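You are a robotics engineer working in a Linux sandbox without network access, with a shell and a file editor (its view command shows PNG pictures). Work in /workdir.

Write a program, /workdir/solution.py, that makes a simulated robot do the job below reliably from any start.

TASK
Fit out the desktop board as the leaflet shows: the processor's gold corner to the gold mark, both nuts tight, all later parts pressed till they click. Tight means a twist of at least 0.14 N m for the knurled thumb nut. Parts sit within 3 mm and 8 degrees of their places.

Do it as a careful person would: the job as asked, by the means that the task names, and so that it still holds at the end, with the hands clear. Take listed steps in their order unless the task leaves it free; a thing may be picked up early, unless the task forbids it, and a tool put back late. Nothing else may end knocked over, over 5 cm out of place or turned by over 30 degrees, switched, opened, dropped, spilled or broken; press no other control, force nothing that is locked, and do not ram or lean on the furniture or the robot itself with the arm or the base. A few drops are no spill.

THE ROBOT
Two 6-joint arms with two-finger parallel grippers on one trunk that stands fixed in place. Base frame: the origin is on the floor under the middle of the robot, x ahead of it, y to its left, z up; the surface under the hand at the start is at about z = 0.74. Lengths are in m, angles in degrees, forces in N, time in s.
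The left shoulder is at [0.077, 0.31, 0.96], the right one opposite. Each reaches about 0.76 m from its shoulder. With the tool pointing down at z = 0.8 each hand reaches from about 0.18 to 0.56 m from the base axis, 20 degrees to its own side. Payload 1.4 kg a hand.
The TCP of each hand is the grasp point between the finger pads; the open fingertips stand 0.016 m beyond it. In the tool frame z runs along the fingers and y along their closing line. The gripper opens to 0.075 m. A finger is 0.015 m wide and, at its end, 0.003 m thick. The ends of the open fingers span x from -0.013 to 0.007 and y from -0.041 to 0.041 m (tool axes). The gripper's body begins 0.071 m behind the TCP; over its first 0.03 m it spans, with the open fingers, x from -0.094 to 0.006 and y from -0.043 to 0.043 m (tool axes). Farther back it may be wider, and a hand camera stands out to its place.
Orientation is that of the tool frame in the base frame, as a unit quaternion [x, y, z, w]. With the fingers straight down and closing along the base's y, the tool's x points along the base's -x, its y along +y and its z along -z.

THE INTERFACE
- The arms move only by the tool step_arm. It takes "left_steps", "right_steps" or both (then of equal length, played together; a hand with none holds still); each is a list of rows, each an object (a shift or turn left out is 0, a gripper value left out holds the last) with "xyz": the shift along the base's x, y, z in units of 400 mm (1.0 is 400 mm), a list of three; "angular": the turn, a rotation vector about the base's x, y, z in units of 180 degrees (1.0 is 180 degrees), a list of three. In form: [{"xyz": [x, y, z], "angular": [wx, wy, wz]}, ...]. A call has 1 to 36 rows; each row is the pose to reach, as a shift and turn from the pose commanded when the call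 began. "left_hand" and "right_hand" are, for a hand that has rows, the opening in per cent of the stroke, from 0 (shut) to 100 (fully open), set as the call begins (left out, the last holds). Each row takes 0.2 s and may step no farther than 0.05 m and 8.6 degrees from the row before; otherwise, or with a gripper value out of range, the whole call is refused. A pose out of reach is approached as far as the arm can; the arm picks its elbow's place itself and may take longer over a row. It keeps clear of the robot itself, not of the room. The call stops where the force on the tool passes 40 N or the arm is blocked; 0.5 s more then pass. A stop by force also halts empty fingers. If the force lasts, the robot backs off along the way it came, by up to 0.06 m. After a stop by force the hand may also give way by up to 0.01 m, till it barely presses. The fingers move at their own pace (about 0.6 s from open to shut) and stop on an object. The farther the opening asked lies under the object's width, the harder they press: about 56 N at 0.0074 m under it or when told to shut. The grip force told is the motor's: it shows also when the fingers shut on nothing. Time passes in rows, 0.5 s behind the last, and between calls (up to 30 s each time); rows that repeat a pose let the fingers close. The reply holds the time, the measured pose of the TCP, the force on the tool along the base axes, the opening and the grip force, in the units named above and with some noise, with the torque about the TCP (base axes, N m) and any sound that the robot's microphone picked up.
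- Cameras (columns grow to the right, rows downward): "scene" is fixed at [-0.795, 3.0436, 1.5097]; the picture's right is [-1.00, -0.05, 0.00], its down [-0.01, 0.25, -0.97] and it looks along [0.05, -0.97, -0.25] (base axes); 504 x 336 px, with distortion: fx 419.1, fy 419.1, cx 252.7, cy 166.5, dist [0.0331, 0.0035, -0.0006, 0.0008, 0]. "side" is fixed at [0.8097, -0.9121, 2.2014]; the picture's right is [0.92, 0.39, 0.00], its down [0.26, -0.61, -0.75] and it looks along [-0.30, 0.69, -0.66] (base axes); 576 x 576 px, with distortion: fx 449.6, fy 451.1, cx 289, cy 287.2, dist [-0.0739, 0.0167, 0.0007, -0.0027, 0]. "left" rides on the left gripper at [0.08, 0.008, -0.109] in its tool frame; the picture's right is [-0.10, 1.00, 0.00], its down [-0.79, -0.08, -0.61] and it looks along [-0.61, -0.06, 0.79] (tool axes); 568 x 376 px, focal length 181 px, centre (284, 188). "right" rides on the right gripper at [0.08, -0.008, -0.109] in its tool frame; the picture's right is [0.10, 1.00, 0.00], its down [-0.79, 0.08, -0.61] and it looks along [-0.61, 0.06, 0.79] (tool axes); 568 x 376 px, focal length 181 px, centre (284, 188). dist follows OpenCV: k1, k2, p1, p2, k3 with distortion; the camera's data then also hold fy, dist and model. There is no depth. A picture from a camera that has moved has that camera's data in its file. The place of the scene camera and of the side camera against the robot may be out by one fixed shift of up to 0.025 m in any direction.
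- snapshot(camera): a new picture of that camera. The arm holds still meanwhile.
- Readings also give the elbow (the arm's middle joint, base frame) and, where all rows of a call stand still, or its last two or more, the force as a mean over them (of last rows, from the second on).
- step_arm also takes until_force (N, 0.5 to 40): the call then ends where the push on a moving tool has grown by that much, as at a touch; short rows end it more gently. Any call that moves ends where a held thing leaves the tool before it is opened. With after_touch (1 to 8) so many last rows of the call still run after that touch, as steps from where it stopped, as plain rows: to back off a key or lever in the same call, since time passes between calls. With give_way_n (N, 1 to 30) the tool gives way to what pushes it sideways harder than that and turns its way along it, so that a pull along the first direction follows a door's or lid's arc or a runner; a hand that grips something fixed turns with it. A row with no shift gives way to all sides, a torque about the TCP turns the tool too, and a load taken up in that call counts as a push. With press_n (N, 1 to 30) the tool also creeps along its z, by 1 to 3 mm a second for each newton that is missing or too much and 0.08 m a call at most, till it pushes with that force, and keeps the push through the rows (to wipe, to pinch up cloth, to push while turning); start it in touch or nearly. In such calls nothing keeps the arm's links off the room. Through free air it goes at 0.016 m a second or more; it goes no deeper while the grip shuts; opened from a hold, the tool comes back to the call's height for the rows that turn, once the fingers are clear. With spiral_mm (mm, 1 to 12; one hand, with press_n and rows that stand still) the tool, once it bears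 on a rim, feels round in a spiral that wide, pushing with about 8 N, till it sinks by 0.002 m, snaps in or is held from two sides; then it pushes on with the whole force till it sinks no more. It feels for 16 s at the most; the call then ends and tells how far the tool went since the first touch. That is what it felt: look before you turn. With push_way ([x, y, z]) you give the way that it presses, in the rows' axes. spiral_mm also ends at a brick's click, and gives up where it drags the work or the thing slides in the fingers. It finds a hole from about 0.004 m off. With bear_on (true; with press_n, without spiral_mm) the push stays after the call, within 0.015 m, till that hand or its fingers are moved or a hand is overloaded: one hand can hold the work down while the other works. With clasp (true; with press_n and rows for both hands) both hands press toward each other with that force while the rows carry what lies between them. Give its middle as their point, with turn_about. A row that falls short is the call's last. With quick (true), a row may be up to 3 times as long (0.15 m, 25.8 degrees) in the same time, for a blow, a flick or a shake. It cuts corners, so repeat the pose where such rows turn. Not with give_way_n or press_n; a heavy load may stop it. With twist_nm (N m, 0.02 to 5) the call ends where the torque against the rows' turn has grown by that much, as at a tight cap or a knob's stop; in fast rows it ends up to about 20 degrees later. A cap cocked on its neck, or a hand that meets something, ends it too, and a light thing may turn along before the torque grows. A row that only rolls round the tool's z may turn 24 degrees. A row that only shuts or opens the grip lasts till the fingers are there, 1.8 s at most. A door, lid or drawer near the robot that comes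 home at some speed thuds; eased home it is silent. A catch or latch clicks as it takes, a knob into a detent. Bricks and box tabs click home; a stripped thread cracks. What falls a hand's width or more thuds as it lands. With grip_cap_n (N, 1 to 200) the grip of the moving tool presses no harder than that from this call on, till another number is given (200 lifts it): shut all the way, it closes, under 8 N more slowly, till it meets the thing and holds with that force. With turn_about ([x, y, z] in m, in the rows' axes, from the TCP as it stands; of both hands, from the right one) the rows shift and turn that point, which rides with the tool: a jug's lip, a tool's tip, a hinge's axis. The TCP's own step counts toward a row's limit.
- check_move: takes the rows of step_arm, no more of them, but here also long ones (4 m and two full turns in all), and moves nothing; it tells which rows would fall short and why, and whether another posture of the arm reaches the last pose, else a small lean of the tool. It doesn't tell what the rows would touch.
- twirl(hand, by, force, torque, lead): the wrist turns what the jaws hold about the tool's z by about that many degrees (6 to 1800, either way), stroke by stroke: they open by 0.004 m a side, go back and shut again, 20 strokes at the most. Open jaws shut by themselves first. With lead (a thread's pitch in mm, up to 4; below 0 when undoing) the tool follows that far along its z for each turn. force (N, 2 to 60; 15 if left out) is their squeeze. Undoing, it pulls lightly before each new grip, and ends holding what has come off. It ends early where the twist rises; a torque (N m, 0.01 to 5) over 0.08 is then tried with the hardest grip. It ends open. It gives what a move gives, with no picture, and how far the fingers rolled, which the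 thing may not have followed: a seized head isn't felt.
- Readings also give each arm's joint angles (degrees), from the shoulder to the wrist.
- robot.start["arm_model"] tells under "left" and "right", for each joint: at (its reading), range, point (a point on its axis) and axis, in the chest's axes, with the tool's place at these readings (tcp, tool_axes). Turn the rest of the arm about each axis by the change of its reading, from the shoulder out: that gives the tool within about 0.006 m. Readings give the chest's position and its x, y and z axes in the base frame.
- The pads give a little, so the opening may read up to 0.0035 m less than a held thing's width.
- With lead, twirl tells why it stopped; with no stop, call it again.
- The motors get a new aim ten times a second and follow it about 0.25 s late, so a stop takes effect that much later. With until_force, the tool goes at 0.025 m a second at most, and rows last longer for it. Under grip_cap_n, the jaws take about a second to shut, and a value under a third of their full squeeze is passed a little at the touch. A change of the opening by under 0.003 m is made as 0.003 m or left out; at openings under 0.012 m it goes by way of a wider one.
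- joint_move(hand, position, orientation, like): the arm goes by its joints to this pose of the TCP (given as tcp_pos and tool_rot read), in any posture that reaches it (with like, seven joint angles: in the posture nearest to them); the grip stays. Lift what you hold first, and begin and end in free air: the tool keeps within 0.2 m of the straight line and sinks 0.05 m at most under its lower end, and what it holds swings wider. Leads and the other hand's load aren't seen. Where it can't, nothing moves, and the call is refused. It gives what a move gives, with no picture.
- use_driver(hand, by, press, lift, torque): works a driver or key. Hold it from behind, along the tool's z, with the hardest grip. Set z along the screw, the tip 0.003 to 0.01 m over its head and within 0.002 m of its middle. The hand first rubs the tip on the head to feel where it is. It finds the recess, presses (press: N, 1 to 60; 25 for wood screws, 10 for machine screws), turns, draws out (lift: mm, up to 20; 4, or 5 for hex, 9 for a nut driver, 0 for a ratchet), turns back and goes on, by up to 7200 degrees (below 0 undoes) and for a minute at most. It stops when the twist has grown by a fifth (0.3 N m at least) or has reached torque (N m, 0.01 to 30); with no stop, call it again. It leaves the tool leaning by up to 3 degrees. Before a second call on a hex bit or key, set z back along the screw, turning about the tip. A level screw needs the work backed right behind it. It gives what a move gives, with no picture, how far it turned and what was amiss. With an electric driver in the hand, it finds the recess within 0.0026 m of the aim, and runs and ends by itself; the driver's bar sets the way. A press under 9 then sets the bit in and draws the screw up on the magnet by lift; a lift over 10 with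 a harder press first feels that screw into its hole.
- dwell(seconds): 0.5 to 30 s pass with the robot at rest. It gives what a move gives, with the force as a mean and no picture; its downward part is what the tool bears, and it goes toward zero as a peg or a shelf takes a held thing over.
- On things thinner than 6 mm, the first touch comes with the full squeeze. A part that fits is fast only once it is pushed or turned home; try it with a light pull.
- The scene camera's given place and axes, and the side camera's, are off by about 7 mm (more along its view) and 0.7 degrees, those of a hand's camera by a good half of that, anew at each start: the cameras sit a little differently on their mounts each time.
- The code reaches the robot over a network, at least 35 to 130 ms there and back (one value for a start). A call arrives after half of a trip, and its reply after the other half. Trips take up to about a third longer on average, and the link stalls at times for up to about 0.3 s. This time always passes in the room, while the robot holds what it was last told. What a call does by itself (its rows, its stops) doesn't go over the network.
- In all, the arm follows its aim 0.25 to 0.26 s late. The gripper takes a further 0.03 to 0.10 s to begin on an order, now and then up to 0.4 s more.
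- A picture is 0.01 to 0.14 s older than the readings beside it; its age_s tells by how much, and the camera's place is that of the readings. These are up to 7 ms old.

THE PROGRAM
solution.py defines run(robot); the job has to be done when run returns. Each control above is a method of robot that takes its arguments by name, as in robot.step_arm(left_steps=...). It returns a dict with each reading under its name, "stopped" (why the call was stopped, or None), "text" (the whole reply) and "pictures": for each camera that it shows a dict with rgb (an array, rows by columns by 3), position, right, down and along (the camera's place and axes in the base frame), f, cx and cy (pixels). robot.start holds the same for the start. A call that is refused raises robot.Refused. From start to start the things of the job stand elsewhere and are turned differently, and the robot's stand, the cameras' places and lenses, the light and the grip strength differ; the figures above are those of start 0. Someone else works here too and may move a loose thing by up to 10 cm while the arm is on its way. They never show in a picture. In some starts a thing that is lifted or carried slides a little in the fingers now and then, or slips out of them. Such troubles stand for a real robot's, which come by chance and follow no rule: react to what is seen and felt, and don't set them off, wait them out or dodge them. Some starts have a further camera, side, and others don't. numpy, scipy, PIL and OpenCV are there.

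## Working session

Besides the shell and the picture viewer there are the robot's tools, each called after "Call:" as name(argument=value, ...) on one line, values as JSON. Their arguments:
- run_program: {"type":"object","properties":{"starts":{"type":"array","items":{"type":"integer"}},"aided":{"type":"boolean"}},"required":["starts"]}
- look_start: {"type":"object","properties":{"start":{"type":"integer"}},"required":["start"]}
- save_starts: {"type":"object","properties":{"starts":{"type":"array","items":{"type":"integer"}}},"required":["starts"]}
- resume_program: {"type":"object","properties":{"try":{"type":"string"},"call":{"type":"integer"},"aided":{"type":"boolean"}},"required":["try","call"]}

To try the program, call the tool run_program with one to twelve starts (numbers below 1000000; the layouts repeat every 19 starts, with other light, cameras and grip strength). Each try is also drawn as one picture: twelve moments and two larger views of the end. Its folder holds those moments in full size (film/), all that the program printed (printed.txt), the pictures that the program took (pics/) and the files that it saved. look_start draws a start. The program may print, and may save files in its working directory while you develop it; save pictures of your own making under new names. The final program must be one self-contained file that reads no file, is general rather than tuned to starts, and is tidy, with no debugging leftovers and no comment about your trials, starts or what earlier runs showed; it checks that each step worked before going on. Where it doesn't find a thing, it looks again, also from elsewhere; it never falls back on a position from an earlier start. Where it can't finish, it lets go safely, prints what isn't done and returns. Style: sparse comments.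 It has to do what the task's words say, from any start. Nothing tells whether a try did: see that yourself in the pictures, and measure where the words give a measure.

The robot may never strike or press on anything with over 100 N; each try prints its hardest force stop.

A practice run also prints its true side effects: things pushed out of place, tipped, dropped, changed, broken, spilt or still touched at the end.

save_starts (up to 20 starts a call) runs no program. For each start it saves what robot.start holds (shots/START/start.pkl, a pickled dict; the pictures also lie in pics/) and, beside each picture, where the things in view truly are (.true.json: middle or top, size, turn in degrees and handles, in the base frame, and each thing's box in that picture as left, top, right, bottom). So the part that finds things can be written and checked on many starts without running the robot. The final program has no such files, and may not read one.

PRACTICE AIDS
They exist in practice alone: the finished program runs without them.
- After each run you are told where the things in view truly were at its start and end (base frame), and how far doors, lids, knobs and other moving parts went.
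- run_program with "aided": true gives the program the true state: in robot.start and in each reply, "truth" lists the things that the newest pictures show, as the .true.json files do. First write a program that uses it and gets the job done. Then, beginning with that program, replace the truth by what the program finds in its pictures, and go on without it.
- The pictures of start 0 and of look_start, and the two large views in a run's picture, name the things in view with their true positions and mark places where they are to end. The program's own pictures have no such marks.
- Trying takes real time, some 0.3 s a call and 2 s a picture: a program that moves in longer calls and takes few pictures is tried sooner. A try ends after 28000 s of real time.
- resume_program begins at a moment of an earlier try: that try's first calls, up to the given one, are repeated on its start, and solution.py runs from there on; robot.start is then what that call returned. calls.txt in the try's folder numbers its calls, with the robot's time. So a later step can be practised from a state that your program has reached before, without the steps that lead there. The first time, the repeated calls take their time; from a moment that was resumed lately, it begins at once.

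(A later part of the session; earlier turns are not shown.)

```bash
cd /workdir; cat src/m_hand.py src/f_arm.py
```

```text
# ---------------------------------------------------------------- moving a hand

SHUT = 0.00005


class Stuck(Exception):
    """A step can't be finished."""


class Slipped(Exception):
    """A part has left the fingers."""

    def __init__(self, hand):
        super().__init__()
        self.hand = hand


class Hand(Arm):
    """An arm with its gripper, camera and load, in true terms."""

    RUN = DEG * np.array([1.2, 2.5, 2.2, 2.2, 2, 2])
    SIGNS = np.array(list(itertools.product((1, -1), repeat=6)))
    ROOM = 0.018

    def __init__(self, robot, side, cal):
        super().__init__(robot, side)
        self.cal, self.part, self.grasp, self.board = cal, None, None, None
        self.droop, self.runs, self.cast = np.zeros(6), 0, np.ones(3)
        self.parking = ik(side, pose(pointing(35 * SIDE[side] * DEG), (0.27, 0.45 * SIDE[side], 0.98)))[0]

    @property
    def tool(self):
        return self.cal.tool(self.side, self.q, self.lag)

    def tools(self, path):
        """Roughly the tool's poses along a path of readings."""
        error = self.cal.error(self.side, path[len(path) // 2])
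        return shifted(fk(self.side, path + error), self.cal.base(self.side))

    @property
    def load(self):
        """The pose of the held part."""
        return self.tool @ self.grasp.G[0]

    def balls(self, opening=None):
        balls = hand_balls(self.opening if opening is None else opening)
        if self.part is None:
            return balls
        return np.vstack([balls, np.pad(apply(self.grasp.G[0], self.part.kind.hull), ((0, 0), (0, 1)))])

    def room(self, path, terrain, opening=None, berth=0.015):
        """The distance from things and, less a berth, from the other arm, along a path of readings."""
        if len(path) > 500:
            return np.concatenate([self.room(half, terrain, opening, berth) for half in np.array_split(path, 2)])
        tools, balls, other = self.tools(path), self.balls(opening), self.other
        links = np.pad(link_balls(self.side, path), ((0, 0), (0, 0), (0, 1)), constant_values=LINK_RADIUS)
        own = np.concatenate([np.dstack([apply(tools, balls[::3, :3]), np.tile(balls[::3, 3], (len(path), 1))]), links], 1)
        gaps = np.minimum(np.minimum(*hand_distance(apply(inv(other.tool), own[..., :3]), other.opening)),
                          norm(own[..., None, :3] - link_balls(other.side, other.q)).min(-1) - LINK_RADIUS)
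        if other.part is not None:
            gaps = np.minimum(gaps, norm(own[..., None, :3] - apply(other.tool, other.balls()[-60::3, :3])).min(-1))
        mast = norm(own[..., :2]) - own[..., 3] - 0.09
        return np.min([terrain.headroom(tools, balls), (gaps - own[..., 3]).min(1) - berth, mast.min(1)], 0)

    def play(self, path, opening=None, **options):
        reply = super().play(path, opening, **options)
        if self.part is not None and opening is None and (self.opening < SHUT or 'left the' in (reply['stopped'] or '')):
            raise Slipped(self)
        return reply

    def follow(self, aims, **options):
        path = [self.aim]
        for aim in np.clip(aims, LOW - 1.5 * DEG, HIGH + 1.5 * DEG):
            path += self.ramp(path[-1], aim)
        return self.play(path[1:], **options)

    def drive(self, aims, **options):
        """Goes through some aims. The other hand makes way if it is idle and the robot finds it too near."""
        reply, other = self.follow(aims, **options), self.other
        if 'other arm' in reply['text'] and self.part is not None and other.part is None:
            away = (shoulder(other.side) - other.tool[:3, 3]) * (1, 1, 0)
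            other.follow(other.ahead(other.line(other.tool, shifted(other.tool, 0.03 * away / norm(away) + 0.02 * Z), 0.012)))
            reply = self.follow(aims[-1:], **options)
        return reply

    def ahead(self, path):
        """The aims that lead the joints along a path against their friction."""
        sag, band = friction(self.side, path[0])
        pull, aims = np.clip((self.aim - self.q - self.droop - sag) / band, -1, 1), []
        for before, q in zip(path, path[1:]):
            pull = np.where(abs(q - before) < 0.02 * DEG, pull, np.sign(q - before))
            aims.append(self.aim_for(q, pull))
        return aims

    def aim_for(self, q, pull=0):
        sag, band = friction(self.side, q)
        return q + self.droop + sag + pull * band

    def line(self, start, end, step):
        """Readings along the straight way between two poses."""
        change = difference(end, start)
        shares = np.linspace(0, 1, 2 + int(max(norm(change[:3]) / step, norm(change[3:]) / (5 * DEG))))
        poses = np.array([moved(start, change * share) for share in shares])
        path = self.cal.reach(self.side, poses)[0]
        fixes = [self.cal.readings(self.side, poses[k]) - path[k] for k in (0, -1)]
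        return path + fixes[0] + np.outer(shares, fixes[1] - fixes[0])

    def glide(self, T, step=0.008, **options):
        path = self.line(self.tool, T, step)
        path[0] = self.q
        return self.drive(self.ahead(path), **options)

    def way_up(self, q, terrain, opening):
        """Readings from q upward to where the hand is well clear of everything."""
        start = self.tools(q[None])[0]
        for lean in (0, 0.5, 1.5):
            inward = (shoulder(self.side) - start[:3, 3]) * (1, 1, 0)
            path, reach = self.cal.reach(self.side, shifted(start, np.outer(np.arange(12) * 0.015, Z + lean * inward)))
            path += q - path[0]
            clear = terrain.headroom(self.tools(path), self.balls(opening)) > self.ROOM + 0.002
            if clear.any() and (reach[1:clear.argmax() + 1] > 0).all():
                return path[:clear.argmax() + 1]
        return path[:3]

    def route(self, start, goal, terrain, opening, detour):
        """Readings from start to goal that keep clear, by way of others if need be."""
        def free(a, b):
            path = np.linspace(a, b, 3 + int(abs(b - a) @ (0.55, 0.55, 0.4, 0.25, 0.25, 0.15) / 0.02))
            return self.room(path, terrain, opening).min() > needed

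        needed = min(self.ROOM, self.room(np.array([start, goal]), terrain, opening).min() - 0.002)
        if not detour and free(start, goal):
            return [start, goal]
        chance = np.random.default_rng(detour)
        rise = DEG * np.array([0, -22, 8, 0, 0, 0])
        for size in np.linspace(0.2, 3, 70):
            shake = chance.normal(size=(2, 6)) * DEG * (8, 5, 8, 10, 10, 15) * size
            ends = [start + (goal - start) * share for share in np.sort(chance.uniform(-0.1, 1.1, 2))]
            vias = np.clip(ends + rise * min(size, 1.3) + shake, np.maximum(LOW, -115 * DEG) + 8 * DEG, HIGH - 8 * DEG)
            if self.room(vias, terrain, opening).min() > needed and free(start, vias[0]) and free(vias[1], goal) and free(*vias):
                return [start, *vias, goal]
        raise Stuck('the %s arm finds no free way' % self.side)

    def travel(self, goal, terrain, opening=None):
        """Goes to a pose, or to joint readings, over everything on the way. Where the robot balks, it tries a detour."""
        goal = goal if goal.ndim == 1 else self.cal.readings(self.side, goal)
        self.board = None
        for detour in range(3):
            widest, self.droop, self.runs = max(self.opening, opening or 0), np.zeros(6), 0
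            up, down = self.way_up(self.q, terrain, self.opening), self.way_up(goal, terrain, widest)[::-1]
            across = self.route(up[-1], down[0], terrain, widest, detour)
            aims = self.ahead([*up, *across[1:], *down[1:]])
            if opening is not None and len(up) > 1:
                self.drive(aims[:len(up) - 1], rest=0)
                aims = aims[len(up) - 1:]
            reply = self.drive(aims, opening=opening, rest=5)
            if self.adrift:
                self.stay()
            if not reply['stopped'] or 'out of reach' in reply['text'] and abs(self.q - goal).max() < 7 * DEG:
                return
            if 'out of reach' not in reply['text']:
                break
        raise Stuck('the %s arm met something on its way' % self.side)

    def park(self, terrain):
        if abs(self.q - self.parking).max() > 8 * DEG:
            self.travel(self.parking, terrain)

    def run_in(self, T, terrain, way=-Z, length=0.0):
        """Comes to a pose along a way. Each joint takes a run at it, since short moves stick."""
        if self.adrift:
            self.stay()
            self.droop, self.runs = np.zeros(6), 0
        path = self.line(shifted(T, -way * length), T, 0.004)
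        moving = abs(path[-1] - path[0]) > 1 * DEG
        path[:, ~moving] = path[-1, ~moving]
        trend = self.cal.readings(self.side, T) - self.cal.readings(self.side, shifted(T, -way * max(length, 0.01)))
        signs = self.SIGNS[((self.SIGNS * trend > 0) | ~(moving | (np.arange(6) == 1) & (way[2] < -0.9))).all(1)]
        runs = signs * np.maximum(self.RUN - abs(path[-1] - path[0]), 0.3 * self.RUN)
        tools = self.tools((path[0] - runs[:, None] * np.array([0.3, 0.6, 1])[:, None]).reshape(-1, 6))
        room = terrain.clearance(tools, self.balls()).reshape(len(runs), 3)
        back = tools[2::3, :3, 3] - T[:3, 3]
        cost = norm(np.cross(back, way)) + 0.5 * back @ way - 4 * np.minimum(room - (0.002, 0.004, 0.006), 0).sum(1)
        best = np.argmin(cost + (path[0, 2] - runs[:, 2] < LOW[2]))
        path += self.cal.readings(self.side, T, signs[best]) - path[-1]
        start = path[0] - runs[best]
        path = [*np.linspace(start, path[0], 5)[1:], *path[1:][:100 * bool(length)]]
        self.drive(self.ahead([self.q, start - runs[best] * 0.2]) * 2 + [self.aim_for(q, signs[best]) for q in path], rest=3)
        note('run', self.side, path[-1], self.q, signs[best], self.aim, self.part and self.part.kind.name)
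        self.runs, self.adrift = self.runs + 1, self.adrift or abs(self.droop).max() > 1.9 * DEG
        self.droop = np.clip(self.droop + np.clip(path[-1] - self.q, -1.5 * DEG, 1.5 * DEG) / min(self.runs + 1, 4), -2 * DEG, 2 * DEG)

    def bearing(self, force, point, q):
        """The aim with which the arm, at the readings q, bears on a point with a force."""
        return self.aim_for(q) + jacobian(self.side, q, point)[:3].T @ force / STIFFNESS

    def push(self, force, point, q):
        """Presses down. What goes beyond the joints' lawful lag is left to the robot's own pressing."""
        lag = self.bearing(-Z, point, q) - self.aim_for(q)
        way = jacobian(self.side, q)[:3] @ lag
        own = min(force, 9 * DEG / abs(lag).max(), 0.135 / norm(way))
        reply = self.drive(np.linspace(self.aim, self.bearing(-own * Z, point, q), 4)[1:])
        if own < force and not reply['stopped']:
            self.play([self.aim] * 6, press_n=min(force + 3, 30), push_way=list(way / norm(way)))

    def press(self, point, q, clicks):
        """Presses harder and harder till there has been a click."""
        for force in (16, 22, 28):
            if self.clicks == clicks:
                self.push(force, point, q)
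                note('push', force, self.peak, self.clicks - clicks)

    def shove(self, force, point, q):
        """A short push, for a force that the joints aren't allowed to keep up."""
        self.push(20, point, q)
        self.drive([self.bearing(-force * Z, point, q)], rest=0)
        note('shove', force, self.peak)

    def relax(self, point):
        """Takes the force off but for a light touch."""
        self.drive(np.linspace(self.aim, self.bearing(-3 * Z, point, self.q), 4)[1:])

    def sink(self, height, point):
        """Lowers a point with the shoulder alone, which leaves the other joints as they are."""
        shoulder_only = np.eye(6)[1]
        goal = self.q - shoulder_only * height / jacobian(self.side, self.q, point)[2, 1]
        self.drive([self.aim_for(q, shoulder_only) for q in np.linspace(self.q, goal, 4)[1:]])
        return goal

    def grip(self, opening, **options):
        self.play([self.aim], opening=opening, **options)

    def shut(self):
        """Closes the fingers. Tells whether they press on something."""
        for _ in range(3):
            self.grip(0)
            if self.reply[self.side + '_finger_force'] > 15:
                return self.opening > SHUT
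        return False

    def look(self):
        view, other = self.picture(), self.other
        view.other = other.tool, other.opening, link_balls(other.side, other.q)
        self.frame(view)
        return view

    def frame(self, view):
        """Places a picture's camera by the present calibration, and masks what it shows of the arms."""
        view.doubt = self.cal.predict(view)
        if view.board is not None:
            view.camera = self.cal.board @ inv(view.board)
            view.tool = view.camera @ inv(self.cal.mount(self.side))
        tool, opening, links = view.other
        view.hand = [(fingers(view.opening), view.tool), (fingers(opening), tool)]
        corners = 0.04 * np.array(list(itertools.product((-1, 1), repeat=3)))
        bodies = bodies_of([(palm(opening), tool), (CAMERA_CASE, tool)]) + [centre + corners for centre in links]
        bodies = [body for body in bodies if apply(inv(view.camera), body)[:, 2].min() > 0]
        view.blocked = outline_mask(view.camera, bodies + bodies_of([(palm(view.opening), view.tool)]), 3)
        balance(view, self.cast, self.cal.board)
        self.cast = view.gain

# ---------------------------------------------------------------- driving the arms

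FRICTION = DEG * np.array([[0.38, 0.485, 0.28, 0.75, 0.64, 0.66], [0, 0.091, 0.131, 0.29, 0, 0]])
SAG = -DEG * np.array([0, 0.016, 0.041, 0.15, 1, 0])
STIFFNESS = np.array([66, 66, 66, 30, 9, 9.])


def friction(side, q):
    """The middle and the half width of the band of aims that leave the joints at rest."""
    load = weight_torque(side, q)
    return SAG * load, FRICTION[0] + FRICTION[1] * abs(load)


def read_pose(reply, side):
    return pose(Rotation.from_quat(reply[side + '_tool_rot']).as_matrix(), reply[side + '_tcp_pos'])


def nominal_mount(side):
    s = SIDE[side]
    axes = [[-0.0976 * s, -0.78687, -0.60936], [0.99523, -0.0769 * s, -0.0601 * s], [0.00043 * s, -0.61231, 0.79062]]
    return pose(Rotation.from_matrix(axes).as_matrix(), (0.08, 0.008 * s, -0.109))


def read_angles(reply, side):
    """The joint readings, sharpened by the finer reading of the tool's position."""
    a, s = np.array(reply[side + '_joint angles']) * DEG, SIDE[side]
    q = np.array([-s * a[0], a[1], a[3] - np.pi / 2, a[4], s * (a[5] - np.pi / 2), -s * a[6]])
    J = jacobian(side, q)[:3]
    return q + J.T @ np.linalg.solve(J @ J.T + 0.01 * np.eye(3), reply[side + '_tcp_pos'] - told_pose(side, q)[:3, 3])


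class Arm:
    """One arm in the terms of its own readings: what it was told, and where it has got to."""

    BACKLASH = 0.15 * DEG

    def __init__(self, robot, side):
        self.robot, self.side = robot, side
        self.q = self.aim = read_angles(robot.start, side)
        self.lag, self.clicks, self.other, self.adrift = np.zeros(6), 0, None, False
        self.read(robot.start)

    def take(self, reply, path=()):
        """Takes a reply. A click counts one up, and a pop, with which a part comes out again, one down."""
        for sounds in re.findall('heard:(.*)', reply['text']):
            self.clicks += len(re.findall('click|snap', sounds)) - sounds.count('pop')
        self.read(reply, path)
        self.other.read(reply)

    def read(self, reply, path=()):
        """Takes the readings. Which way each gear last turned is reckoned from the aims on the way."""
        q, last = read_angles(reply, self.side), self.q
        sag, band = friction(self.side, q)
        for aim in list(path) + [None]:
            now = q if aim is None else np.clip(last, aim - sag - band, aim - sag + band)
            if aim is None and len(path):
                now = np.where(abs(now - last) < 0.7 * DEG, np.where((now - last) * self.lag < 0, last, now), now)
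            self.lag, last = np.clip(self.lag + (now - last) / self.BACKLASH, -1, 1), now
        self.q, self.reply = q, reply
        self.opening, self.force = reply[self.side + '_grip_width'], np.array(reply[self.side + '_ft_force'])

    def ramp(self, start, goal, pace=1.0):
        """Joint angles from start to goal in steps that one row allows."""
        ends = fk(self.side, np.linspace(start, goal, 9))
        length = norm(np.diff(ends[:, :3, 3], axis=0)).max() / 0.042
        angle = norm(rotvec(ends[1:, :3, :3] @ ends[:-1, :3, :3].transpose(0, 2, 1))).max() / (7.5 * DEG)
        rows = max(1, int(np.ceil(8 * max(length, angle, abs(goal - start).max() / (8 * 9 * DEG)) / pace)))
        return list(np.linspace(start, goal, rows + 1)[1:])

    def play(self, path, opening=None, rest=2, **options):
        """Follows aims, and rests at the last so that the slow wrist arrives."""
        path = list(path) + [path[-1]] * rest
        for first in range(0, len(path), 36):
            part = np.array(path[first:first + 36])
            base = told_pose(self.side, self.aim)
            steps = [difference(T, base) for T in told_pose(self.side, part)]
            call = {self.side + '_steps': [{'xyz': list(s[:3] / 0.4), 'angular': list(s[3:] / np.pi)} for s in steps]}
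            if opening is not None:
                call[self.side + '_hand'] = float(np.clip(opening / 0.075 * 100, 0, 100))
            reply = self.robot.step_arm(**call, **options)
            self.take(reply, part)
            self.aim, self.peak = part[-1], self.force
            if 'out of reach' in reply['text']:
                reply['stopped'] = reply['stopped'] or 'out of reach'
            if reply['stopped']:
                self.other.stay()
            if reply['stopped'] or 'press_n' in options:
                self.stay()
                break
        return reply

    def stay(self):
        """Makes the present pose the commanded one, which is unknown after a press or a stop of either arm."""
        position, orientation, like = [self.reply[self.side + key] for key in ('_tcp_pos', '_tool_rot', '_joint angles')]
        self.aim, self.adrift = self.q, False
        try:
            self.take(self.robot.joint_move(hand=self.side, position=position, orientation=orientation, like=like))
        except self.robot.Refused:
            note('REFUSED stay')
            self.adrift = True

    def picture(self):
        shot = self.robot.snapshot(camera=self.side)['pictures'][self.side]
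        return View(self.side, shot['rgb'], self.q, self.lag, self.opening)
```

```bash
cd /workdir; cat src/o_pick.py src/q_job.py
```

```text
# ---------------------------------------------------------------- taking hold

EASY_REACH, DRAG_FORCE, HIDDEN = 0.63, 4, 0.15


def squared(G, planned):
    """A measured grasp as the closing fingers leave it: centred between them and square to them."""
    miss = planned @ inv(G)
    slip, turned = ANCHOR - apply(miss, ANCHOR), -rotvec(miss[:3, :3])[1]
    return pose(ry(turned), ANCHOR + slip * (1, 0, 1)) @ shifted(planned, -ANCHOR)


class Beside:
    """The room beside a hand that holds a part in the air."""

    def __init__(self, terrain, hand):
        self.terrain, self.hand, self.from_tool, self.from_part = terrain, hand, inv(hand.tool), inv(hand.load)

    def clearance(self, poses, balls):
        points, model = apply(poses, balls[:, :3]), self.hand.part.model
        beyond = abs(apply(self.from_part, points) - model.middle) - (model.high - model.low) / 2
        gaps = np.min([*hand_distance(apply(self.from_tool, points), self.hand.opening), norm(np.maximum(beyond, 0))], 0)
        return np.minimum((gaps - balls[:, 3]).min(1), self.terrain.clearance(poses, balls))

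    def way_out(self, T, opening):
        """How far open fingers have to draw back to be clear."""
        depths = np.arange(0.008, 0.06, 0.002)
        swept = np.vstack([opened(FINGER_BALLS, opening * share) for share in (0, 0.5, 1)])
        clear = self.clearance(T @ pose(p=-np.outer(depths, Z)), swept) > 0.005
        return depths[clear.argmax() if clear.any() else -1]


class Handler(Lookout):
    """Picks parts up, passes them from hand to hand and lays them down."""

    library = {}

    def grasps(self, kind):
        if kind not in self.library:
            self.library = {kind: grasps_of(kind)}
        return self.library[kind]

    def planner(self, part):
        kind, scene = part.kind, self.scene
        return Planner(self.cal, kind, self.grasps(kind), scene.board @ part.seat @ kind.seatings, scene.terrain([part]))

    def widest(self, T, grasp, terrain, least):
        """The widest opening for a grasp that leaves the fingers room."""
        slacks = np.linspace(min(least, grasp.play[0]), grasp.play[0], 6)
        room = terrain.clearance(shifted(T, 0.004 * Z), opened(FINGER_BALLS, grasp.width[0] + slacks))
        return min(grasp.width[0] + slacks[np.argmax(np.minimum(np.minimum(room, 0.006), slacks / 2) + 0.01 * slacks)], 0.075)

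    def approach(self, hand, part, grasp, room, way, depth, doubts, around, safe):
        """Brings the open fingers round a part from depth away. Tells whether they got there."""
        prior, short = part.T, 0
        weights = np.array([1, min(0.005 / max(hand.opening - grasp.width[0], 0.001), 1), 1])
        for tries in range(6):
            view = self.look(hand)
            fit = seek(part.sight, prior, *[doubt + 2 * self.unsteadiness(view, prior) for doubt in doubts], [view], lambda v: v.hand + around)
            note('again', '%.2f/%.2f/%.1f' % (fit.look, fit.share, fit.seen) + '!' * fit.surprise, difference(fit.T, prior), err(part, fit.T), 1e3 * np.sqrt(np.diag(self.unsteadiness(view, prior))[:3]), view=view, show=[(part.model, fit.T)])
            part.T = fit.T if fit.sure or not fit.surprise else part.T
            if part.kind.apart(part.T, prior)[0] > 0.012 or not safe(fit):
                return False
            T = part.T @ inv(grasp.G[0])
            hand.run_in(T, room, way, depth)
            miss = apply(inv(T) @ hand.tool, ANCHOR) - ANCHOR
            note('arrive', miss)
            if norm(miss * weights) < 0.0015 + 0.0003 * tries:
                return True
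            short += (T[:3, :3] @ miss) @ way < -0.003
            hand.glide(shifted(T, -way * (depth + 0.008)), 0.012)
            if short > 2:
                break
        return False

    def close(self, hand, part, grasp, T, over=0.0008):
        """Shuts the fingers on the part at the pose T. Tells whether they hold it at its width."""
        held = hand.shut()
        note('shut', hand.opening, grasp.width, hand.reply[hand.side + '_finger_force'])
        if not held or not -0.0048 - over < hand.opening - grasp.width[0] < over:
            return False
        hand.part, part.state = part, 'held'
        hand.prior = squared(inv(hand.tool) @ T, grasp.G[0])
        hand.grasp = Grasps(hand.prior[None].copy(), grasp.width, grasp.cost, grasp.play)
        return True

    def descend(self, hand, part, grasp, opening, depth):
        """Comes down on a lying part from depth above. Tells whether the fingers got there."""
        terrain = self.scene.terrain()
        self.go(hand, shifted(part.T @ inv(grasp.G[0]), (depth + 0.012) * Z), terrain, opening)
        home = part.state == 'home'
        doubts = [lying_doubt(part, part.T, *doubt) for doubt in ((2, 0.8, 0.7, 1.5), (6, 1, 2, 2 if home else 8))]
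        return self.approach(hand, part, grasp, terrain, -Z, depth, doubts, self.scene.around([part]),
                             lambda fit: fit.sure or fit.seen < HIDDEN or home and fit.look > 0.35 and not fit.surprise)

    def lift(self, hand, part, entry, grasp, around, over=0.0008):
        """Comes down on a part as entry says, and lifts it in a grasp. Tells the hand if it then holds the part."""
        kind, terrain, T = part.kind, self.scene.terrain(), part.T @ inv(entry.G[0])
        opening, depth = self.widest(T, entry, around, PICKING), np.arange(0.008, 0.07, 0.004)
        depth = depth[np.argmax(terrain.clearance(shifted(T, np.outer(depth, Z)), hand_balls(opening + 0.004)) - 0.007 > -depth / 15)]
        depth = max(depth, apply(part.T, kind.hull)[:, 2].max() - apply(T, FINGER_BALLS[:, :3])[:, 2].min() + 0.003)
        note('pick', kind.name, hand.side, T, entry.width[0], opening, depth)
        if not self.descend(hand, part, entry, opening, depth):
            return None
        held = self.close(hand, part, grasp, part.T @ inv(entry.G[0]) @ grasp.G[0], over)
        if not held:
            hand.grip(opening)
        hand.glide(shifted(hand.tool, (depth + 0.012) * Z))
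        return hand if held else None

    def pick(self, part, planner):
        """Takes the part from where it lies. Tells the hand that holds it, if one does."""
        grasps, kind, loose = planner.grasps, part.kind, self.scene.loose(part)
        poses = part.T @ kind.twins[:1 if kind.turns else None]
        standing = kind.name == 'video card' and part.state == 'home'
        ways = [grasps] + [grasps.leaning(angle * DEG) for angle in (12, 20, 28) if standing]
        rate = lambda side, choice: rate_stations(self.cal, side, choice, poses, planner.terrain, PICKING, loose)
        pinches = np.where((grasps.width < 0.0015) & (part.T[2, 2] < 0.9), np.inf, 0)
        rated = {side: np.array([rate(side, way)[0] + way.cost + pinches for way in ways]) for side in SIDE}
        step = planner.best({side: (grasps, rated[side].min(0), planner.ends[side] - grasps.cost) for side in SIDE})
        note('plan', step.cost, step.taker is not None)
        far = min(norm((part.middle - shoulder(side))[:2]) for side in SIDE) - EASY_REACH
        if far > 0.02 and step.cost > min(ends.min() for ends in planner.ends.values()) + 11 and self.drag(part, planner.terrain):
            return None
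        if step.side is None:
            return self.move_aside(part, planner.terrain)
        k = np.argmin(abs(grasps.G - step.grasp.G).sum((1, 2)))
        way = ways[rated[step.side][:, k].argmin()]
        part.T = poses[rate(step.side, way[[k]])[1][0]]
        hand = self.lift(self.hands[step.side], part, way[[k]], step.grasp, planner.terrain, 0.0008 if way is grasps else 0.006)
        if hand is None:
            grasps.shun(step.grasp.G[0])
        return hand

    def draggings(self, hand, part, terrain):
        """The ways to draw a part toward a shoulder, each as its cost, the hand, the touch on the part, and the shift."""
        middle, outline, loose = part.middle, apply(part.T, part.kind.hull), self.scene.loose(part)
        own, floor, home = Terrain([(Model(part.kind.body), part.T)]), outline[:, 2].min(), shoulder(hand.side)
        radial = np.arctan2(*(middle - home)[1::-1])
        R = pointing(*[g.ravel() for g in np.meshgrid(radial + np.arange(-30, 31, 10) * DEG, np.arange(20, 67, 3) * DEG,
                                                      np.arange(-105, 106, 15) * DEG)])
        tips = FINGER_BALLS[(R[:, 2] @ FINGER_BALLS[:, :3].T).argmin(1), :3]
        R, tips = R[tips[:, 2] > 0.014], tips[tips[:, 2] > 0.014]
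        for way in rz(radial + np.arange(105, 256, 15) * DEG) @ X:
            shifts = np.outer(np.arange(0.005, 0.111, 0.005), way)
            free = terrain.height(outline + shifts[:, None], 3).max(1) < floor + 0.002
            aside = abs(apply(inv(self.scene.board), outline + shifts[:, None])[..., 1] - self.scene.mat[:, 1].mean()).max(1)
            shifts = shifts[np.cumprod(free & (aside <= max(aside[0], np.ptp(self.scene.mat[:, 1]) / 2 - 0.005))) > 0]
            spots = middle - np.outer(np.arange(-0.02, 0.021, 0.003), way)
            spots[:, 2] = own.height(spots)
            spots = spots[own.height(spots[:, None] + 0.004 * np.array([X, Y, -X, -Y])).min(1) > outline[:, 2].max() - 0.005]
            left = np.maximum(norm((middle + shifts - home)[:, :2]), EASY_REACH - 0.02)
            if not len(spots) or not len(left) or left.min() > norm((middle - home)[:2]) - 0.012:
                continue
            G = inv(pose(R, spots[:, None] + 0.002 * Z - (R @ tips[..., None])[..., 0])).reshape(-1, 4, 4) @ part.T
            foot = (outline[outline[:, 2] < floor + 0.0015] @ way).max() - spots @ way
            tipping = 5 * lack(foot, 0.008 + 0.7 * (spots[:, 2] - floor)) + 30 * norm((spots - middle)[:, :2])
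            touches = Grasps(G, np.zeros(len(G)), np.repeat(tipping, len(R)) + 40 * left.min(), np.zeros(len(G)))
            for share in (0, 1, 0.5):
                T = shifted(part.T, share * shifts[left.argmin()])[None]
                touches.cost = touches.cost + rate_stations(self.cal, hand.side, touches, T, terrain, 0, loose, 1)[0]
                touches = touches[np.argsort(touches.cost)[:np.isfinite(touches.cost).sum()][:300]]
                if not len(touches):
                    break
            else:
                yield touches.cost[0], hand, touches[[0]], shifts[left.argmin()]

    def drag(self, part, terrain):
        """Draws a far part nearer with the shut fingertips on its top. Tells whether there was a way to try it."""
        found = [way for hand in self.hands.values() for way in self.draggings(hand, part, terrain)]
        if not found:
            return False
        _, hand, touch, shift = min(found, key=lambda f: f[0])
        note('drag', hand.side, _, part.T @ inv(touch.G[0]), shift)
        if self.descend(hand, part, touch, 0, 0.008):
            point = apply(hand.tool, ANCHOR)
            hand.push(DRAG_FORCE, point, hand.sink(0.003, point))
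            path = hand.line(hand.tool, shifted(hand.tool, shift), 0.005)
            hand.drive(hand.ahead(path) + np.array([hand.bearing(-DRAG_FORCE * Z, point, q) - hand.aim_for(q) for q in path[1:]]))
            note('dragged', apply(hand.tool, ANCHOR) - point, hand.force)
            part.T = shifted(part.T, (apply(hand.tool, ANCHOR) - point) * (1, 1, 0))
            hand.relax(apply(hand.tool, ANCHOR))
        hand.glide(shifted(hand.tool, 0.025 * Z))
        return True

    def move_aside(self, part, terrain):
        """Takes a part that lies awkwardly in whatever way it can be had, and lays it down within easy reach."""
        found, middle, corners = [], part.middle, np.vstack([apply(part.T, solid.corners) for solid in part.kind.body])
        yaw, tilt, roll, rise = [g.ravel() for g in np.meshgrid(
            np.arange(-30, 31, 5) * DEG, np.arange(0, 59, 2) * DEG, np.arange(-90, 91, 15) * DEG, np.arange(0, 9, 1.5) * MM)]
        for hand in self.hands.values():
            R = pointing(np.arctan2(*(middle - shoulder(hand.side))[1::-1]) + yaw, tilt, roll)
            width = np.ptp(R[:, :, 1] @ corners.T, axis=1)
            G = inv(pose(R, middle + np.outer(rise - 0.001, Z) - R @ ANCHOR)) @ part.T
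            holds = Grasps(G, width, 300 * rise + 60 * width + 6 * abs(R[:, 2, 1]), np.minimum(0.075 - width, 0.016))[width < WIDEST]
            cost = rate_stations(self.cal, hand.side, holds, part.T[None], terrain, PICKING)[0] + holds.cost if len(holds) else []
            found += [(cost[k], hand, holds[[k]]) for k in varied(np.array(cost), 10)[:1]]
        if not found:
            raise Stuck('the %s lies out of reach' % part.kind.name)
        _, hand, hold = min(found, key=lambda f: f[0])
        if self.lift(hand, part, hold, hold, terrain, 0.012):
            self.lay_down(hand)

    def hand_over(self, giver, step, terrain):
        """Passes the part to the other hand. Tells whether that has taken it."""
        taker, part, scene = giver.other, giver.part, self.scene
        self.go(giver, step.meeting, terrain)
        own = self.in_hand(giver, [giver.look()], scene.around())
        part.T, width, unknown = giver.load, step.taker.width[0], own.covariance * 2
        T, expected = part.T @ inv(step.taker.G[0]), part.T
        opening, room = width + min(HANDING, step.taker.play[0]), Beside(terrain, giver)
        depth = room.way_out(T, opening)
        note('hand over', giver.side, giver.tool, T, width, depth, hands_apart(giver.grasp, step.taker))
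        doubt = unknown + about(part.T, part.middle, spread(1.8, 1.2))

        def safe(fit):
            slip = unknown @ np.linalg.solve(doubt, difference(part.T, expected))
            giver.grasp.G[0] = giver.prior = inv(giver.tool) @ moved(expected, slip)
            return (fit.sure or own.sure) and hands_apart(giver.grasp, step.taker)[0] > 0.0008

        if hands_apart(giver.grasp, step.taker)[0] < 0.0008:
            return False
        taker.travel(T @ pose(p=-max(STAND_OFF, depth + 0.015) * Z), terrain, opening)
        taken = (self.approach(taker, part, step.taker, room, T[:3, 2], depth, (doubt, 6 * doubt), scene.around(), safe)
                 and self.close(taker, part, step.taker, part.T, 0.0015))
        keeper, leaver = (taker, giver) if taken else (giver, taker)
        leaver.part = None
        leaver.grip(giver.grasp.width[0] + min(HANDING, giver.grasp.play[0]) if taken else opening)
        depth = Beside(terrain, keeper).way_out(leaver.tool, leaver.opening)
        leaver.glide(leaver.tool @ pose(p=-max(STAND_OFF, depth + 0.015) * Z))
        leaver.park(terrain)
        return taken

    def release(self, hand, T, terrain, state):
        part, hand.part, hand.droop = hand.part, None, np.zeros(6)
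        hand.grip(self.widest(hand.tool, hand.grasp, terrain, LETTING_GO))
        part.T, part.state = T, state
        depth = apply(T, part.kind.hull)[:, 2].max() - apply(hand.tool, FINGER_BALLS[:, :3])[:, 2].min()
        hand.glide(shifted(hand.tool, (depth + 0.02) * Z))

    def lay_down(self, hand):
        """Puts the held part on a free place of the mat or the rack: on a rest if it can, else as low as the fingers allow."""
        scene, kind, terrain, loose = self.scene, hand.part.kind, self.scene.terrain(), self.scene.loose(hand.part)
        spots = apply(scene.board, np.array(list(itertools.product(*[np.arange(*b, 0.025) for b in scene.mat.T], [0]))))
        spots[:, 2] = terrain.height(spots)
        spots = spots[(terrain.height(spots, -3) < np.minimum(spots[:, 2], TABLE_Z + 0.006) + 0.001) & (spots[:, 0] > 0.33)]
        spots = spots[np.argsort(norm(spots - shoulder(hand.side) * (1, 0.7, 1) - 0.38 * X))[:60]]
        yaws = np.arange(12)[:, None] * 30 * DEG
        usual, others = [np.vstack([kind.lying(rest, yaws, spots).reshape(-1, 4, 4) for rest in rests]) for rests in (kind.rests, RESTS)]
        upright = np.vstack([pose(pointing(yaw, 15 * DEG), spots) for yaw in yaws[:, 0]]) @ hand.grasp.G[0]
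        outline = np.vstack([kind.hull, apply(inv(hand.grasp.G[0]), opened(FINGER_BALLS, hand.opening)[:, :3])])
        upright[:, 2, 3] = np.tile(spots[:, 2], 12) - (outline @ upright[0, 2, :3]).min()
        for poses in (usual, others, upright):
            outline = apply(poses, kind.hull[::3])
            poses = poses[(terrain.height(outline, 4).max(1) < outline[..., 2].min(1) + 0.002) & (loose.height(outline, 7).max(1) == 0)]
            if len(poses):
                cost, at = rate_stations(self.cal, hand.side, hand.grasp, shifted(poses, 0.002 * Z), terrain, LETTING_GO, loose)
                if np.isfinite(cost[0]):
                    T = poses[at[0]]
                    self.go(hand, shifted(T, 0.006 * Z) @ inv(hand.grasp.G[0]), terrain)
                    hand.sink(hand.load[2, 3] - T[2, 3], T[:3, 3])
                    note('lay down', T, hand.load)
                    return self.release(hand, T, terrain, 'loose')
        raise Stuck('there is no place to lay the %s down' % kind.name)


# ---------------------------------------------------------------- the job

class Job(Fitter):
    def fetch(self, part):
        """Picks a part up. Tells the hand that holds it."""
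        for hand in self.hands.values():
            if hand.part is part:
                return hand
        if any(hand.part for hand in self.hands.values()):
            raise Stuck('a hand is not free')
        for _ in range(5):
            self.locate(part)
            hand = self.pick(part, self.planner(part))
            if hand:
                return hand
        part.decoys.append(part.middle)
        part.lose(part.middle)
        raise Stuck('the %s could not be picked up' % part.kind.name)

    def arrange(self, hand):
        """Passes the part on till a hand can seat it. Tells that hand, the seat that it can reach, and the terrain."""
        part, misses = hand.part, 0
        planner = self.planner(part)
        for _ in range(6):
            self.in_hand(hand, [hand.look()], self.scene.around())
            cost, twin = self.seating(hand, planner.seats, planner.terrain)
            step = planner.best({hand.side: (hand.grasp, np.zeros(1), cost)})
            note('next', cost, step.cost, step.taker is not None)
            if step.side is None or misses > 2:
                break
            if step.taker is None:
                return hand, part.seat @ part.kind.seatings[twin], planner.terrain
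            if self.hand_over(hand, step, planner.terrain):
                hand = hand.other
            else:
                planner.grasps.shun(step.taker.G[0])
                planner, misses = self.planner(part), misses + 1
        raise Stuck('there is no way to get the %s to its place' % part.kind.name)

    def insert(self, part):
        """Brings a part into its seat and lets go of it."""
        hand = self.fetch(part)
        for offsets in np.split(SEARCH, 3):
            hand, seat, terrain = self.arrange(hand)
            if self.seat(hand, seat, terrain, offsets):
                if not part.fast and self.sits(part, hand.look()):
                    part.fast = not part.kind.clicks and not part.kind.stop
                return
        self.grasps(part.kind).shun(hand.grasp.G[0])
        raise Stuck('the %s does not go into its place' % part.kind.name)

    def waits(self, part):
        """Whether a nut is run down and has to wait for the other one, so that the cooler stays level."""
        fellows = [p for p in self.scene.parts if p.kind is part.kind and p.state != 'seated']
        return part.state == 'seated' and part.turns > LOOSE_TURNS and bool(fellows)

    def fasten(self, part):
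        if part.kind.stop:
            alone = any(p.kind is part.kind and p.state != 'seated' for p in self.scene.parts)
            return self.screw(part, LOOSE_TURNS if alone else MOST_TURNS)
        for _ in range(2):
            hand = self.press_home(part)
            if part.fast or not self.sits(part, hand.look()):
                return
        part.state = 'astray'

    def free_hands(self):
        for hand in list(self.hands.values()) * 2:
            try:
                if hand.part is not None:
                    self.lay_down(hand)
            except Slipped:
                self.mislay(hand)
            except Exception as trouble:
                note('STUCK', trouble if isinstance(trouble, Stuck) else traceback.format_exc()[-700:])
                print('The %s hand cannot let go: %s' % (hand.side, trouble))

    def mislay(self, hand):
        """Gives up a part that has left the fingers."""
        part, place = hand.part, apply(hand.load, hand.part.model.middle)
        note('SLIP', part.kind.name, hand.load)
        hand.part = None
        part.lose(np.r_[place[:2], TABLE_Z + 0.01])
        hand.glide(shifted(hand.tool, 0.02 * Z))

    def fit_part(self, part):
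        """Some tries to bring a part into its seat and make it fast."""
        for _ in range(3):
            if part.fast or self.waits(part):
                return
            try:
                if part.state != 'seated':
                    self.insert(part)
                if part.state == 'seated' and not part.fast:
                    self.fasten(part)
            except Slipped as slip:
                self.mislay(slip.hand)
            except Exception as trouble:
                note('STUCK', trouble if isinstance(trouble, Stuck) else traceback.format_exc()[-700:])
                print('Trouble with the %s: %s' % (part.kind.name, trouble))
                self.free_hands()

    def work(self):
        self.survey()
        for step in self.steps:
            parts = [part for part in self.scene.parts if part.kind in step]
            for part in parts * 3:
                self.fit_part(part)
            if not all(part.fast for part in parts):
                raise Stuck('a step of the leaflet could not be finished')

    def withdraw(self):
        """Lets go of everything and takes the hands out of the way."""
        for hand in self.hands.values():
            try:
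                self.free_hands()
                hand.park(self.scene.terrain() if self.scene else Terrain([], 0.83))
            except Exception as trouble:
                print('The %s hand stays where it is: %s' % (hand.side, trouble))


def run(robot):
    job = Job(robot)
    try:
        job.work()
    except Exception as trouble:
        print('Stopped:', trouble)
    job.withdraw()
    undone = [part.kind.name for part in job.scene.parts if not part.fast] if job.scene else ['everything']
    print('Not done: ' + ', '.join(undone) if undone else 'The board is fitted out.')
```

```bash
cd /workdir; cat src/n_look.py
```

```text
# ---------------------------------------------------------------- looking

def about(T, point, covariance):
    """The covariance of a pose from one about a point, both in the outer axes."""
    A = carry(T[:3, 3] - point)
    return A @ covariance @ A.T


def lying_doubt(part, T, across, up, tilt, yaw):
    if part.sight is not part.kind:
        tilt, yaw = 0.2, 0.8
    return about(T, apply(T, part.model.middle), spread(np.array([across, across, up]), np.array([tilt, tilt, yaw])))


class Lookout:
    """Both hands as carriers of cameras."""

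    def __init__(self, robot):
        self.cal = Calibration({side: nominal_mount(side) for side in SIDE})
        self.hands = {side: Hand(robot, side, self.cal) for side in SIDE}
        for side, hand in self.hands.items():
            hand.other = self.hands[OTHER[side]]
        self.steps, self.scene, self.watching = leaflet(), None, False
        self.kinds = [kind for step in self.steps for kind in step]

    def go(self, hand, T, terrain, opening=None):
        self.watching = False
        hand.other.park(terrain)
        hand.travel(T, terrain, opening)

    def sight_fingers(self, view):
        """Tells the calibration where the camera sits, from the fingers in its picture."""
        camera, blocked = view.camera, view.blocked
        view.camera, view.blocked = self.cal.mount(view.side), blocked | (np.arange(HEIGHT) >= 232)[:, None]
        fit = Fit(fingers(view.opening), np.eye(4), spread(8, 0.8), [view],
                  rounds=(1, 1) if self.cal.fingers[view.side] else (3, 2, 1, 1))
        if fit.share > 0.6:
            noise = np.linalg.inv(fit.information + np.linalg.inv(spread(30, 5))) + spread(0.2, 0.2)
            self.cal.add_fingers(view.side, inv(view.camera) @ fit.T, np.linalg.inv(noise))
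            self.cal.solve()
        view.camera, view.blocked = camera, blocked

    def sight_board(self, hand):
        """Takes a picture for the calibration and for finding things."""
        view, cal = hand.look(), self.cal
        self.sight_fingers(view)
        hand.frame(view)
        if cal.sightings[hand.side]:
            fit = Fit(BOARD, cal.board, 4 * view.doubt, [view], view.hand, (2, 1, 1))
        else:
            fit = max((Fit(BOARD, cal.board, view.doubt, [view], view.hand, (3, 2, 2, 1, 1), T)
                       for T in search_board(view)[:2] + [cal.board]), key=lambda f: f.share)
        note('sight', hand.side, fit.share, fit.count)
        if fit.share > 0.55 and fit.count > 60:
            cal.add_board(view, fit)
            view.board = inv(view.camera) @ fit.T
            cal.solve(3)
        return view

    def board_in(self, hand, view):
        """Fits the board to a picture. The hand keeps the last pose that it made out from its present place."""
        scene, held = self.scene, [(h.part.model, h.load) for h in self.hands.values() if h.part is not None]
        start, fits = scene.board if hand.board is None else hand.board, []
        shift = start @ inv(scene.board)
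        others = view.hand + held + [(model, shift @ T) for model, T in scene.things()]
        for doubt, rounds in ((spread(1, 0.1), (2, 1, 1)), (spread(4, 0.4), (4, 3, 2, 1, 1))):
            if not fits or fits[0].share < 0.58:
                fits.append(Fit(BOARD, scene.board, 4 * view.doubt + doubt, [view], others, rounds, start))
        fit = max(fits, key=lambda f: f.share + 0.03 * (f is fits[0]))
        hand.board = fit.T if fit.share > 0.33 and fit.count > 40 else start
        note('board', fit.share, fit.count, difference(fit.T, scene.board), len(fits))
        return fit

    def look(self, hand):
        """A picture taken in free air, which also serves the calibration."""
        view = hand.look()
        fit = self.board_in(hand, view)
        if fit.share > 0.6 and fit.count > 150:
            relative = inv(view.camera) @ fit.T
            self.cal.add_board(view, fit)
            self.cal.solve(1)
            hand.frame(view)
            hand.board = view.camera @ relative
        return view

    def unsteadiness(self, view, T):
        """The covariance of a pose, as a picture shows it, that comes from the doubt about the camera's place."""
        return about(T, self.cal.board[:3, 3], view.doubt)

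    def viewpoints(self, hand, terrain, target, distance):
        """Free poses of the tool that show a place, each with its readings and the cost of its distance and posture."""
        radial, mount = np.arctan2(*(target - shoulder(hand.side))[1::-1]), self.cal.mount(hand.side)
        yaw, tilt, roll, right, down, far = np.random.default_rng(0).uniform(
            (-50 * DEG, -20 * DEG, -108 * DEG, -0.8, -0.75, 0), (50 * DEG, 70 * DEG, 108 * DEG, 0.8, -0.2, 1), (12000, 6)).T
        R, far = pointing(radial + yaw, tilt, roll), 1 + 1.3 * far ** 2
        sight = (R @ mount[:3, :3] @ np.c_[right, down, 1 + 0 * far][..., None])[..., 0]
        sight /= norm(sight)[:, None]
        T = pose(R, target - sight * (distance * far)[:, None] - R @ mount[:3, 3])
        q, room = self.cal.reach(hand.side, T)
        cost = 2 * (far - 1) + 0.6 * right ** 2 + 2 * (down + 0.3) ** 2 + 0.1 * norm(q - hand.q) + 0.1 * abs(roll)
        ok = np.flatnonzero(room > 6 * DEG)
        ok = ok[terrain.headroom(T[ok], hand.balls(0.075)[::2]) > hand.ROOM + 0.001]
        return T[ok], q[ok], cost[ok], sight[ok]

    def viewpoint(self, hand, terrain, target, distance, unlike=(), along=Z):
        """The cost and the tool's pose for a steep, free view of a place, unlike some others and fairly along an axis."""
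        T, _, cost, sight = self.viewpoints(hand, terrain, target, distance)
        ray = target - sight[:, None] * np.linspace(0.03, distance, 25)[:, None]
        cost = cost + 4 * (1 + sight[:, 2]) + 3 * (terrain.distance(ray).min(1) < 0.003) + 6 * lack(abs(sight @ along), 0.75)
        for view in unlike:
            cost += 3 * lack(norm(target - sight * distance - view.camera[:3, 3]), distance)
        return (cost.min(), T[cost.argmin()]) if len(cost) else (np.inf, None)

    def crossing_view(self, holder, tool, terrain, unlike=()):
        """The other tool's pose for a view of the held part that adds the most to the holder's own, if there is one."""
        hand, kind, load = holder.other, holder.part.kind, tool @ holder.grasp.G[0]
        target, mount = apply(load, kind.model.middle * (1, 1, 0.7)), self.cal.mount(holder.other.side)
        T, q, cost, sight = self.viewpoints(hand, terrain, target, 0.13 + 0.5 * kind.radius)
        own = target - (tool @ self.cal.mount(holder.side))[:3, 3]
        cost = cost / 2 - np.log(1.01 - (sight @ own / norm(own)) ** 2) + 2 * lack(-sight[:, 2], 0.5)
        for other in unlike:
            cost += 4 * lack(norm((T @ mount)[:, :3, 3] - (other @ mount)[:3, 3]), 0.12)
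        ok = np.argsort(cost)
        ok = ok[hand.room(q[ok], terrain, 0.075, 0.035) > hand.ROOM][:600] if len(ok) else ok
        seen = in_view(kind, load, (T[ok] @ mount)[:, :3, 3], [(tool, holder.opening)], terrain)
        return T[ok[np.argmin(cost[ok] - 2 * np.log(seen + 0.01))]] if len(ok) else None

    def table_places(self, side):
        return apply(self.cal.board, np.array([(0.12, 0.2, 0), (0.2, 0.3, 0), (0.08, 0.37, 0), (-0.16, 0.33, 0), (-0.17, 0.1, 0)]) * (1, SIDE[side], 1))

    def survey(self):
        cal, views = self.cal, []
        overhead = Terrain([], 0.83)
        self.hands['left'].drive([self.hands['left'].parking])
        for side in ('right', 'left'):
            hand, s = self.hands[side], SIDE[side]
            hand.travel(pose(pointing(-15 * s * DEG, 25 * DEG), (0.44, 0.09 * s - 0.05, 0.95)), overhead)
            views.append(self.sight_board(hand))
            for yaw, tilt, roll, (x, y, z) in ((45, 10, -50, (-0.07, 0.07, 0.9)), (10, 45, 20, (0.05, 0.09, 0.9)),
                                               (30, 15, 80, (-0.08, 0.1, 0.91))):
                T = pose(pointing(-s * yaw * DEG, tilt * DEG, -s * roll * DEG), cal.board[:3, 3] * (1, 1, 0) + (x, s * y, z))
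                while cal.reach(side, T)[1] < 6 * DEG:
                    T = shifted(T, 0.03 * (shoulder(side) - T[:3, 3]) * (1, 1, 0))
                hand.travel(T, overhead)
                views.append(self.sight_board(hand))
            if len(cal.sightings[side]) < 2:
                raise Stuck('the board was not found')
            terrain = Terrain([(Model([box((160, 400), 640, (0, 300), WHITE)]), cal.board)], 0.825)
            for place in self.table_places(side):
                hand.travel(self.viewpoint(hand, terrain, place, 0.22)[1], terrain)
                views.append(self.sight_board(hand))
            hand.park(terrain)
        for view in views:
            self.hands[view.side].frame(view)
        self.scene = Scene(cal.board, self.kinds, views)
        self.take_stock(views)

    def take_stock(self, views):
        """Finds all loose parts anew, with closer looks at what is in doubt or was out of sight."""
        scene, visited = self.scene, [np.zeros(3)]
        loose = [part for part in scene.parts if part.state == 'loose']
        for rounds in range(3):
            scene.find(loose, views)
            places = [part.middle for part in loose if part.T is not None and part.trust < 0.45]
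            if any(part.trust < 0.3 for part in loose):
                places += scene.unexplained(views)
            before = len(views)
            note('stock', ' '.join('%s(%d,%d)%.2f' % (p.kind.name[:6], *p.middle[:2] * 1e3, p.trust) if p.T is not None else p.kind.name + '?' for p in loose))
            for place in sorted(places, key=lambda p: p[1])[:10 * (rounds < 2)]:
                if norm(np.array(visited) - place).min() > 0.045:
                    visited.append(place)
                    views = views + self.glance(place, 0.16)
            if len(views) == before:
                break

    def glance(self, place, distance, *wishes):
        """A picture of a place from close by, with the free hand that sees it best, as a list of one or none."""
        terrain = self.scene.terrain()
        (_, T), hand = min(((self.viewpoint(hand, terrain, place, distance, *wishes), hand) for hand in self.hands.values()
                            if hand.part is None), key=lambda o: o[0][0] + norm(place - shoulder(o[1].side)))
        if T is None:
            return []
        self.go(hand, T, terrain, 0.075)
        return [self.look(hand)]

    def close_up(self, part, unlike):
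        along = part.T[:3, 2] if part.kind.name == 'buzzer' else Z
        return self.glance(part.middle, 0.125 + 0.7 * part.kind.radius, unlike, along)

    def examine(self, part, views):
        """Sets the part's pose from close pictures. Tells whether it is there."""
        scene, kind, around = self.scene, part.kind, self.scene.around([part])
        others, guesses = lambda view: view.hand + around, [(part.T, 1)]
        doubts = {'home': ((3, 0.7, 0.5, 1.5), (7, 1, 2, 3)), 'astray': ((2, 2, 3, 3), (6, 4, 12, 12)),
                  'loose': ((3, 0.7, 1.5, 6), (5, 1, 4, 12))}[part.state]
        if part.state == 'loose':
            found = scene.search(kind, views, part.middle, 0.006 + 0.15 * kind.radius, scene.hider([part]), 4)
            guesses = [(scene.settle(kind, T), share) for T, _, share in found if share > max(0.12, found[0][2] - 0.25)]
        fits = [(seek(part.sight, T, *[lying_doubt(part, T, *doubt) + self.unsteadiness(views[0], T) for doubt in doubts], views, others), share) for T, share in guesses]
        fits.sort(key=lambda f: -f[0].worth - 0.5 * f[1])
        note('examine', kind.name, [(f.look, f.share, share) for f, share in fits], fits and fits[0][0].T, fits and err(part, fits[0][0].T), view=views[-1], show=[(part.model, f.T) for f, _ in fits])
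        if not fits or not fits[0][0].sure or fits[0][0].look + fits[0][1] / 2 < 0.65:
            return False
        part.T = dot_up(kind, fits[0][0].T, views, others)
        return True

    def locate(self, part):
        """Sets the part's pose from close by. Where it isn't found, the search goes wider and wider."""
        scene, views, wider = self.scene, [], 0
        for tries in range(12):
            if part.T is not None:
                close = self.close_up(part, ())
                scene.review(close, part)
                if close and self.examine(part, close):
                    return
                again = self.close_up(part, close)
                if again and self.examine(part, again):
                    return
                views += close + again
                if part.state == 'home' and tries == 0:
                    pad = scene.pads[part.home[0]][1]
                    views += [view for x in (-0.08, 0.08) for view in self.glance(apply(pad, x * X), 0.24)]
                    scene.find_pad(part.home[0], views, scene.grounds(views))
                    note('pad', difference(scene.pads[part.home[0]][1], pad))
                else:
                    part.decoys += [part.middle] * (part.state == 'loose')
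                    part.lose(part.middle if wider == 0 else part.last)
            elif wider == 0 and part.last is not None:
                wider, views = 1, views + self.glance(part.last, 0.26)
            elif wider == 1:
                wider = 2
                for shift in 0.08 * np.array([X, Y, -X, -Y]):
                    views += self.glance(part.last + shift, 0.2)
            else:
                if wider > 3:
                    part.decoys = []
                if wider > 5:
                    break
                self.take_stock([view for side in SIDE for place in self.table_places(side) for view in self.glance(place, 0.22)])
                views, wider = [], wider + 2
            if part.T is None and views:
                scene.find([p for p in scene.parts if p.T is None], views)
                note('refind', part.T)
        raise Stuck('the %s was not found' % part.kind.name)

    def in_hand(self, hand, views, around):
        """Measures how the hand holds its part. The first view is its own."""
        kind, tool, n = hand.part.kind, views[0].tool, len(views)
        axes, T, others = np.kron(np.eye(2), tool[:3, :3]), tool @ hand.prior, lambda view: view.hand + around
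        doubts = [about(T, apply(tool, ANCHOR), axes @ spread(np.array(shift), np.array(angle)) @ axes.T) for shift, angle in (
            ((1.2 * n, 0.4, n), (0.5 * n, 1.5, 0.5 * n)), ((4, 0.6, 4), (3, 7, 3)))]
        fit = seek(kind, T, *doubts, views, others)
        for view in views: note('in hand', '%.2f/%.2f/%.1f' % (fit.look, fit.share, fit.seen) + '!' * fit.surprise, difference(inv(tool) @ fit.T, hand.prior), view=view, show=[(hand.part.model, fit.T)])
        if fit.surprise and not fit.sure:
            hand.grasp.G[0] = hand.prior
            return fit
        righted = dot_up(kind, fit.T, views, others)
        hand.grasp.G[0] = inv(tool) @ righted
        if fit.surprise or righted is not fit.T:
            hand.prior = hand.grasp.G[0].copy()
        return fit

    def watch(self, holder, tool, terrain, unlike=()):
        """Sets the free hand where its camera shows the held part from another side."""
        hand, T = holder.other, self.crossing_view(holder, tool, terrain, unlike)
        note('watch', T)
        self.watching = T is not None
        if self.watching:
            hand.travel(T, terrain, 0.075)

    def side_views(self, hand, board):
        """The watching hand's picture, if there is one, placed to agree with this pose of the board."""
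        if not self.watching:
            return []
        view = hand.other.look()
        fit = self.board_in(hand.other, view)
        shift = board @ inv(hand.other.board)
        view.camera, view.hand[0] = shift @ view.camera, (view.hand[0][0], shift @ view.tool)
        return [view] * bool(fit.share > 0.45 and fit.count > 80)

    def sight_seat(self, hand, free=False):
        """Measures the held part and the board together. Tells the board's pose and the part's fit."""
        view, scene = self.look(hand) if free else hand.look(), self.scene
        if not free:
            self.board_in(hand, view)
        board = hand.board
        seated = [(p.model, board @ inv(scene.board) @ p.T) for p in scene.parts if p.state == 'seated']
        return board, self.in_hand(hand, [view] + self.side_views(hand, board), [(BOARD, board)] + seated)
```

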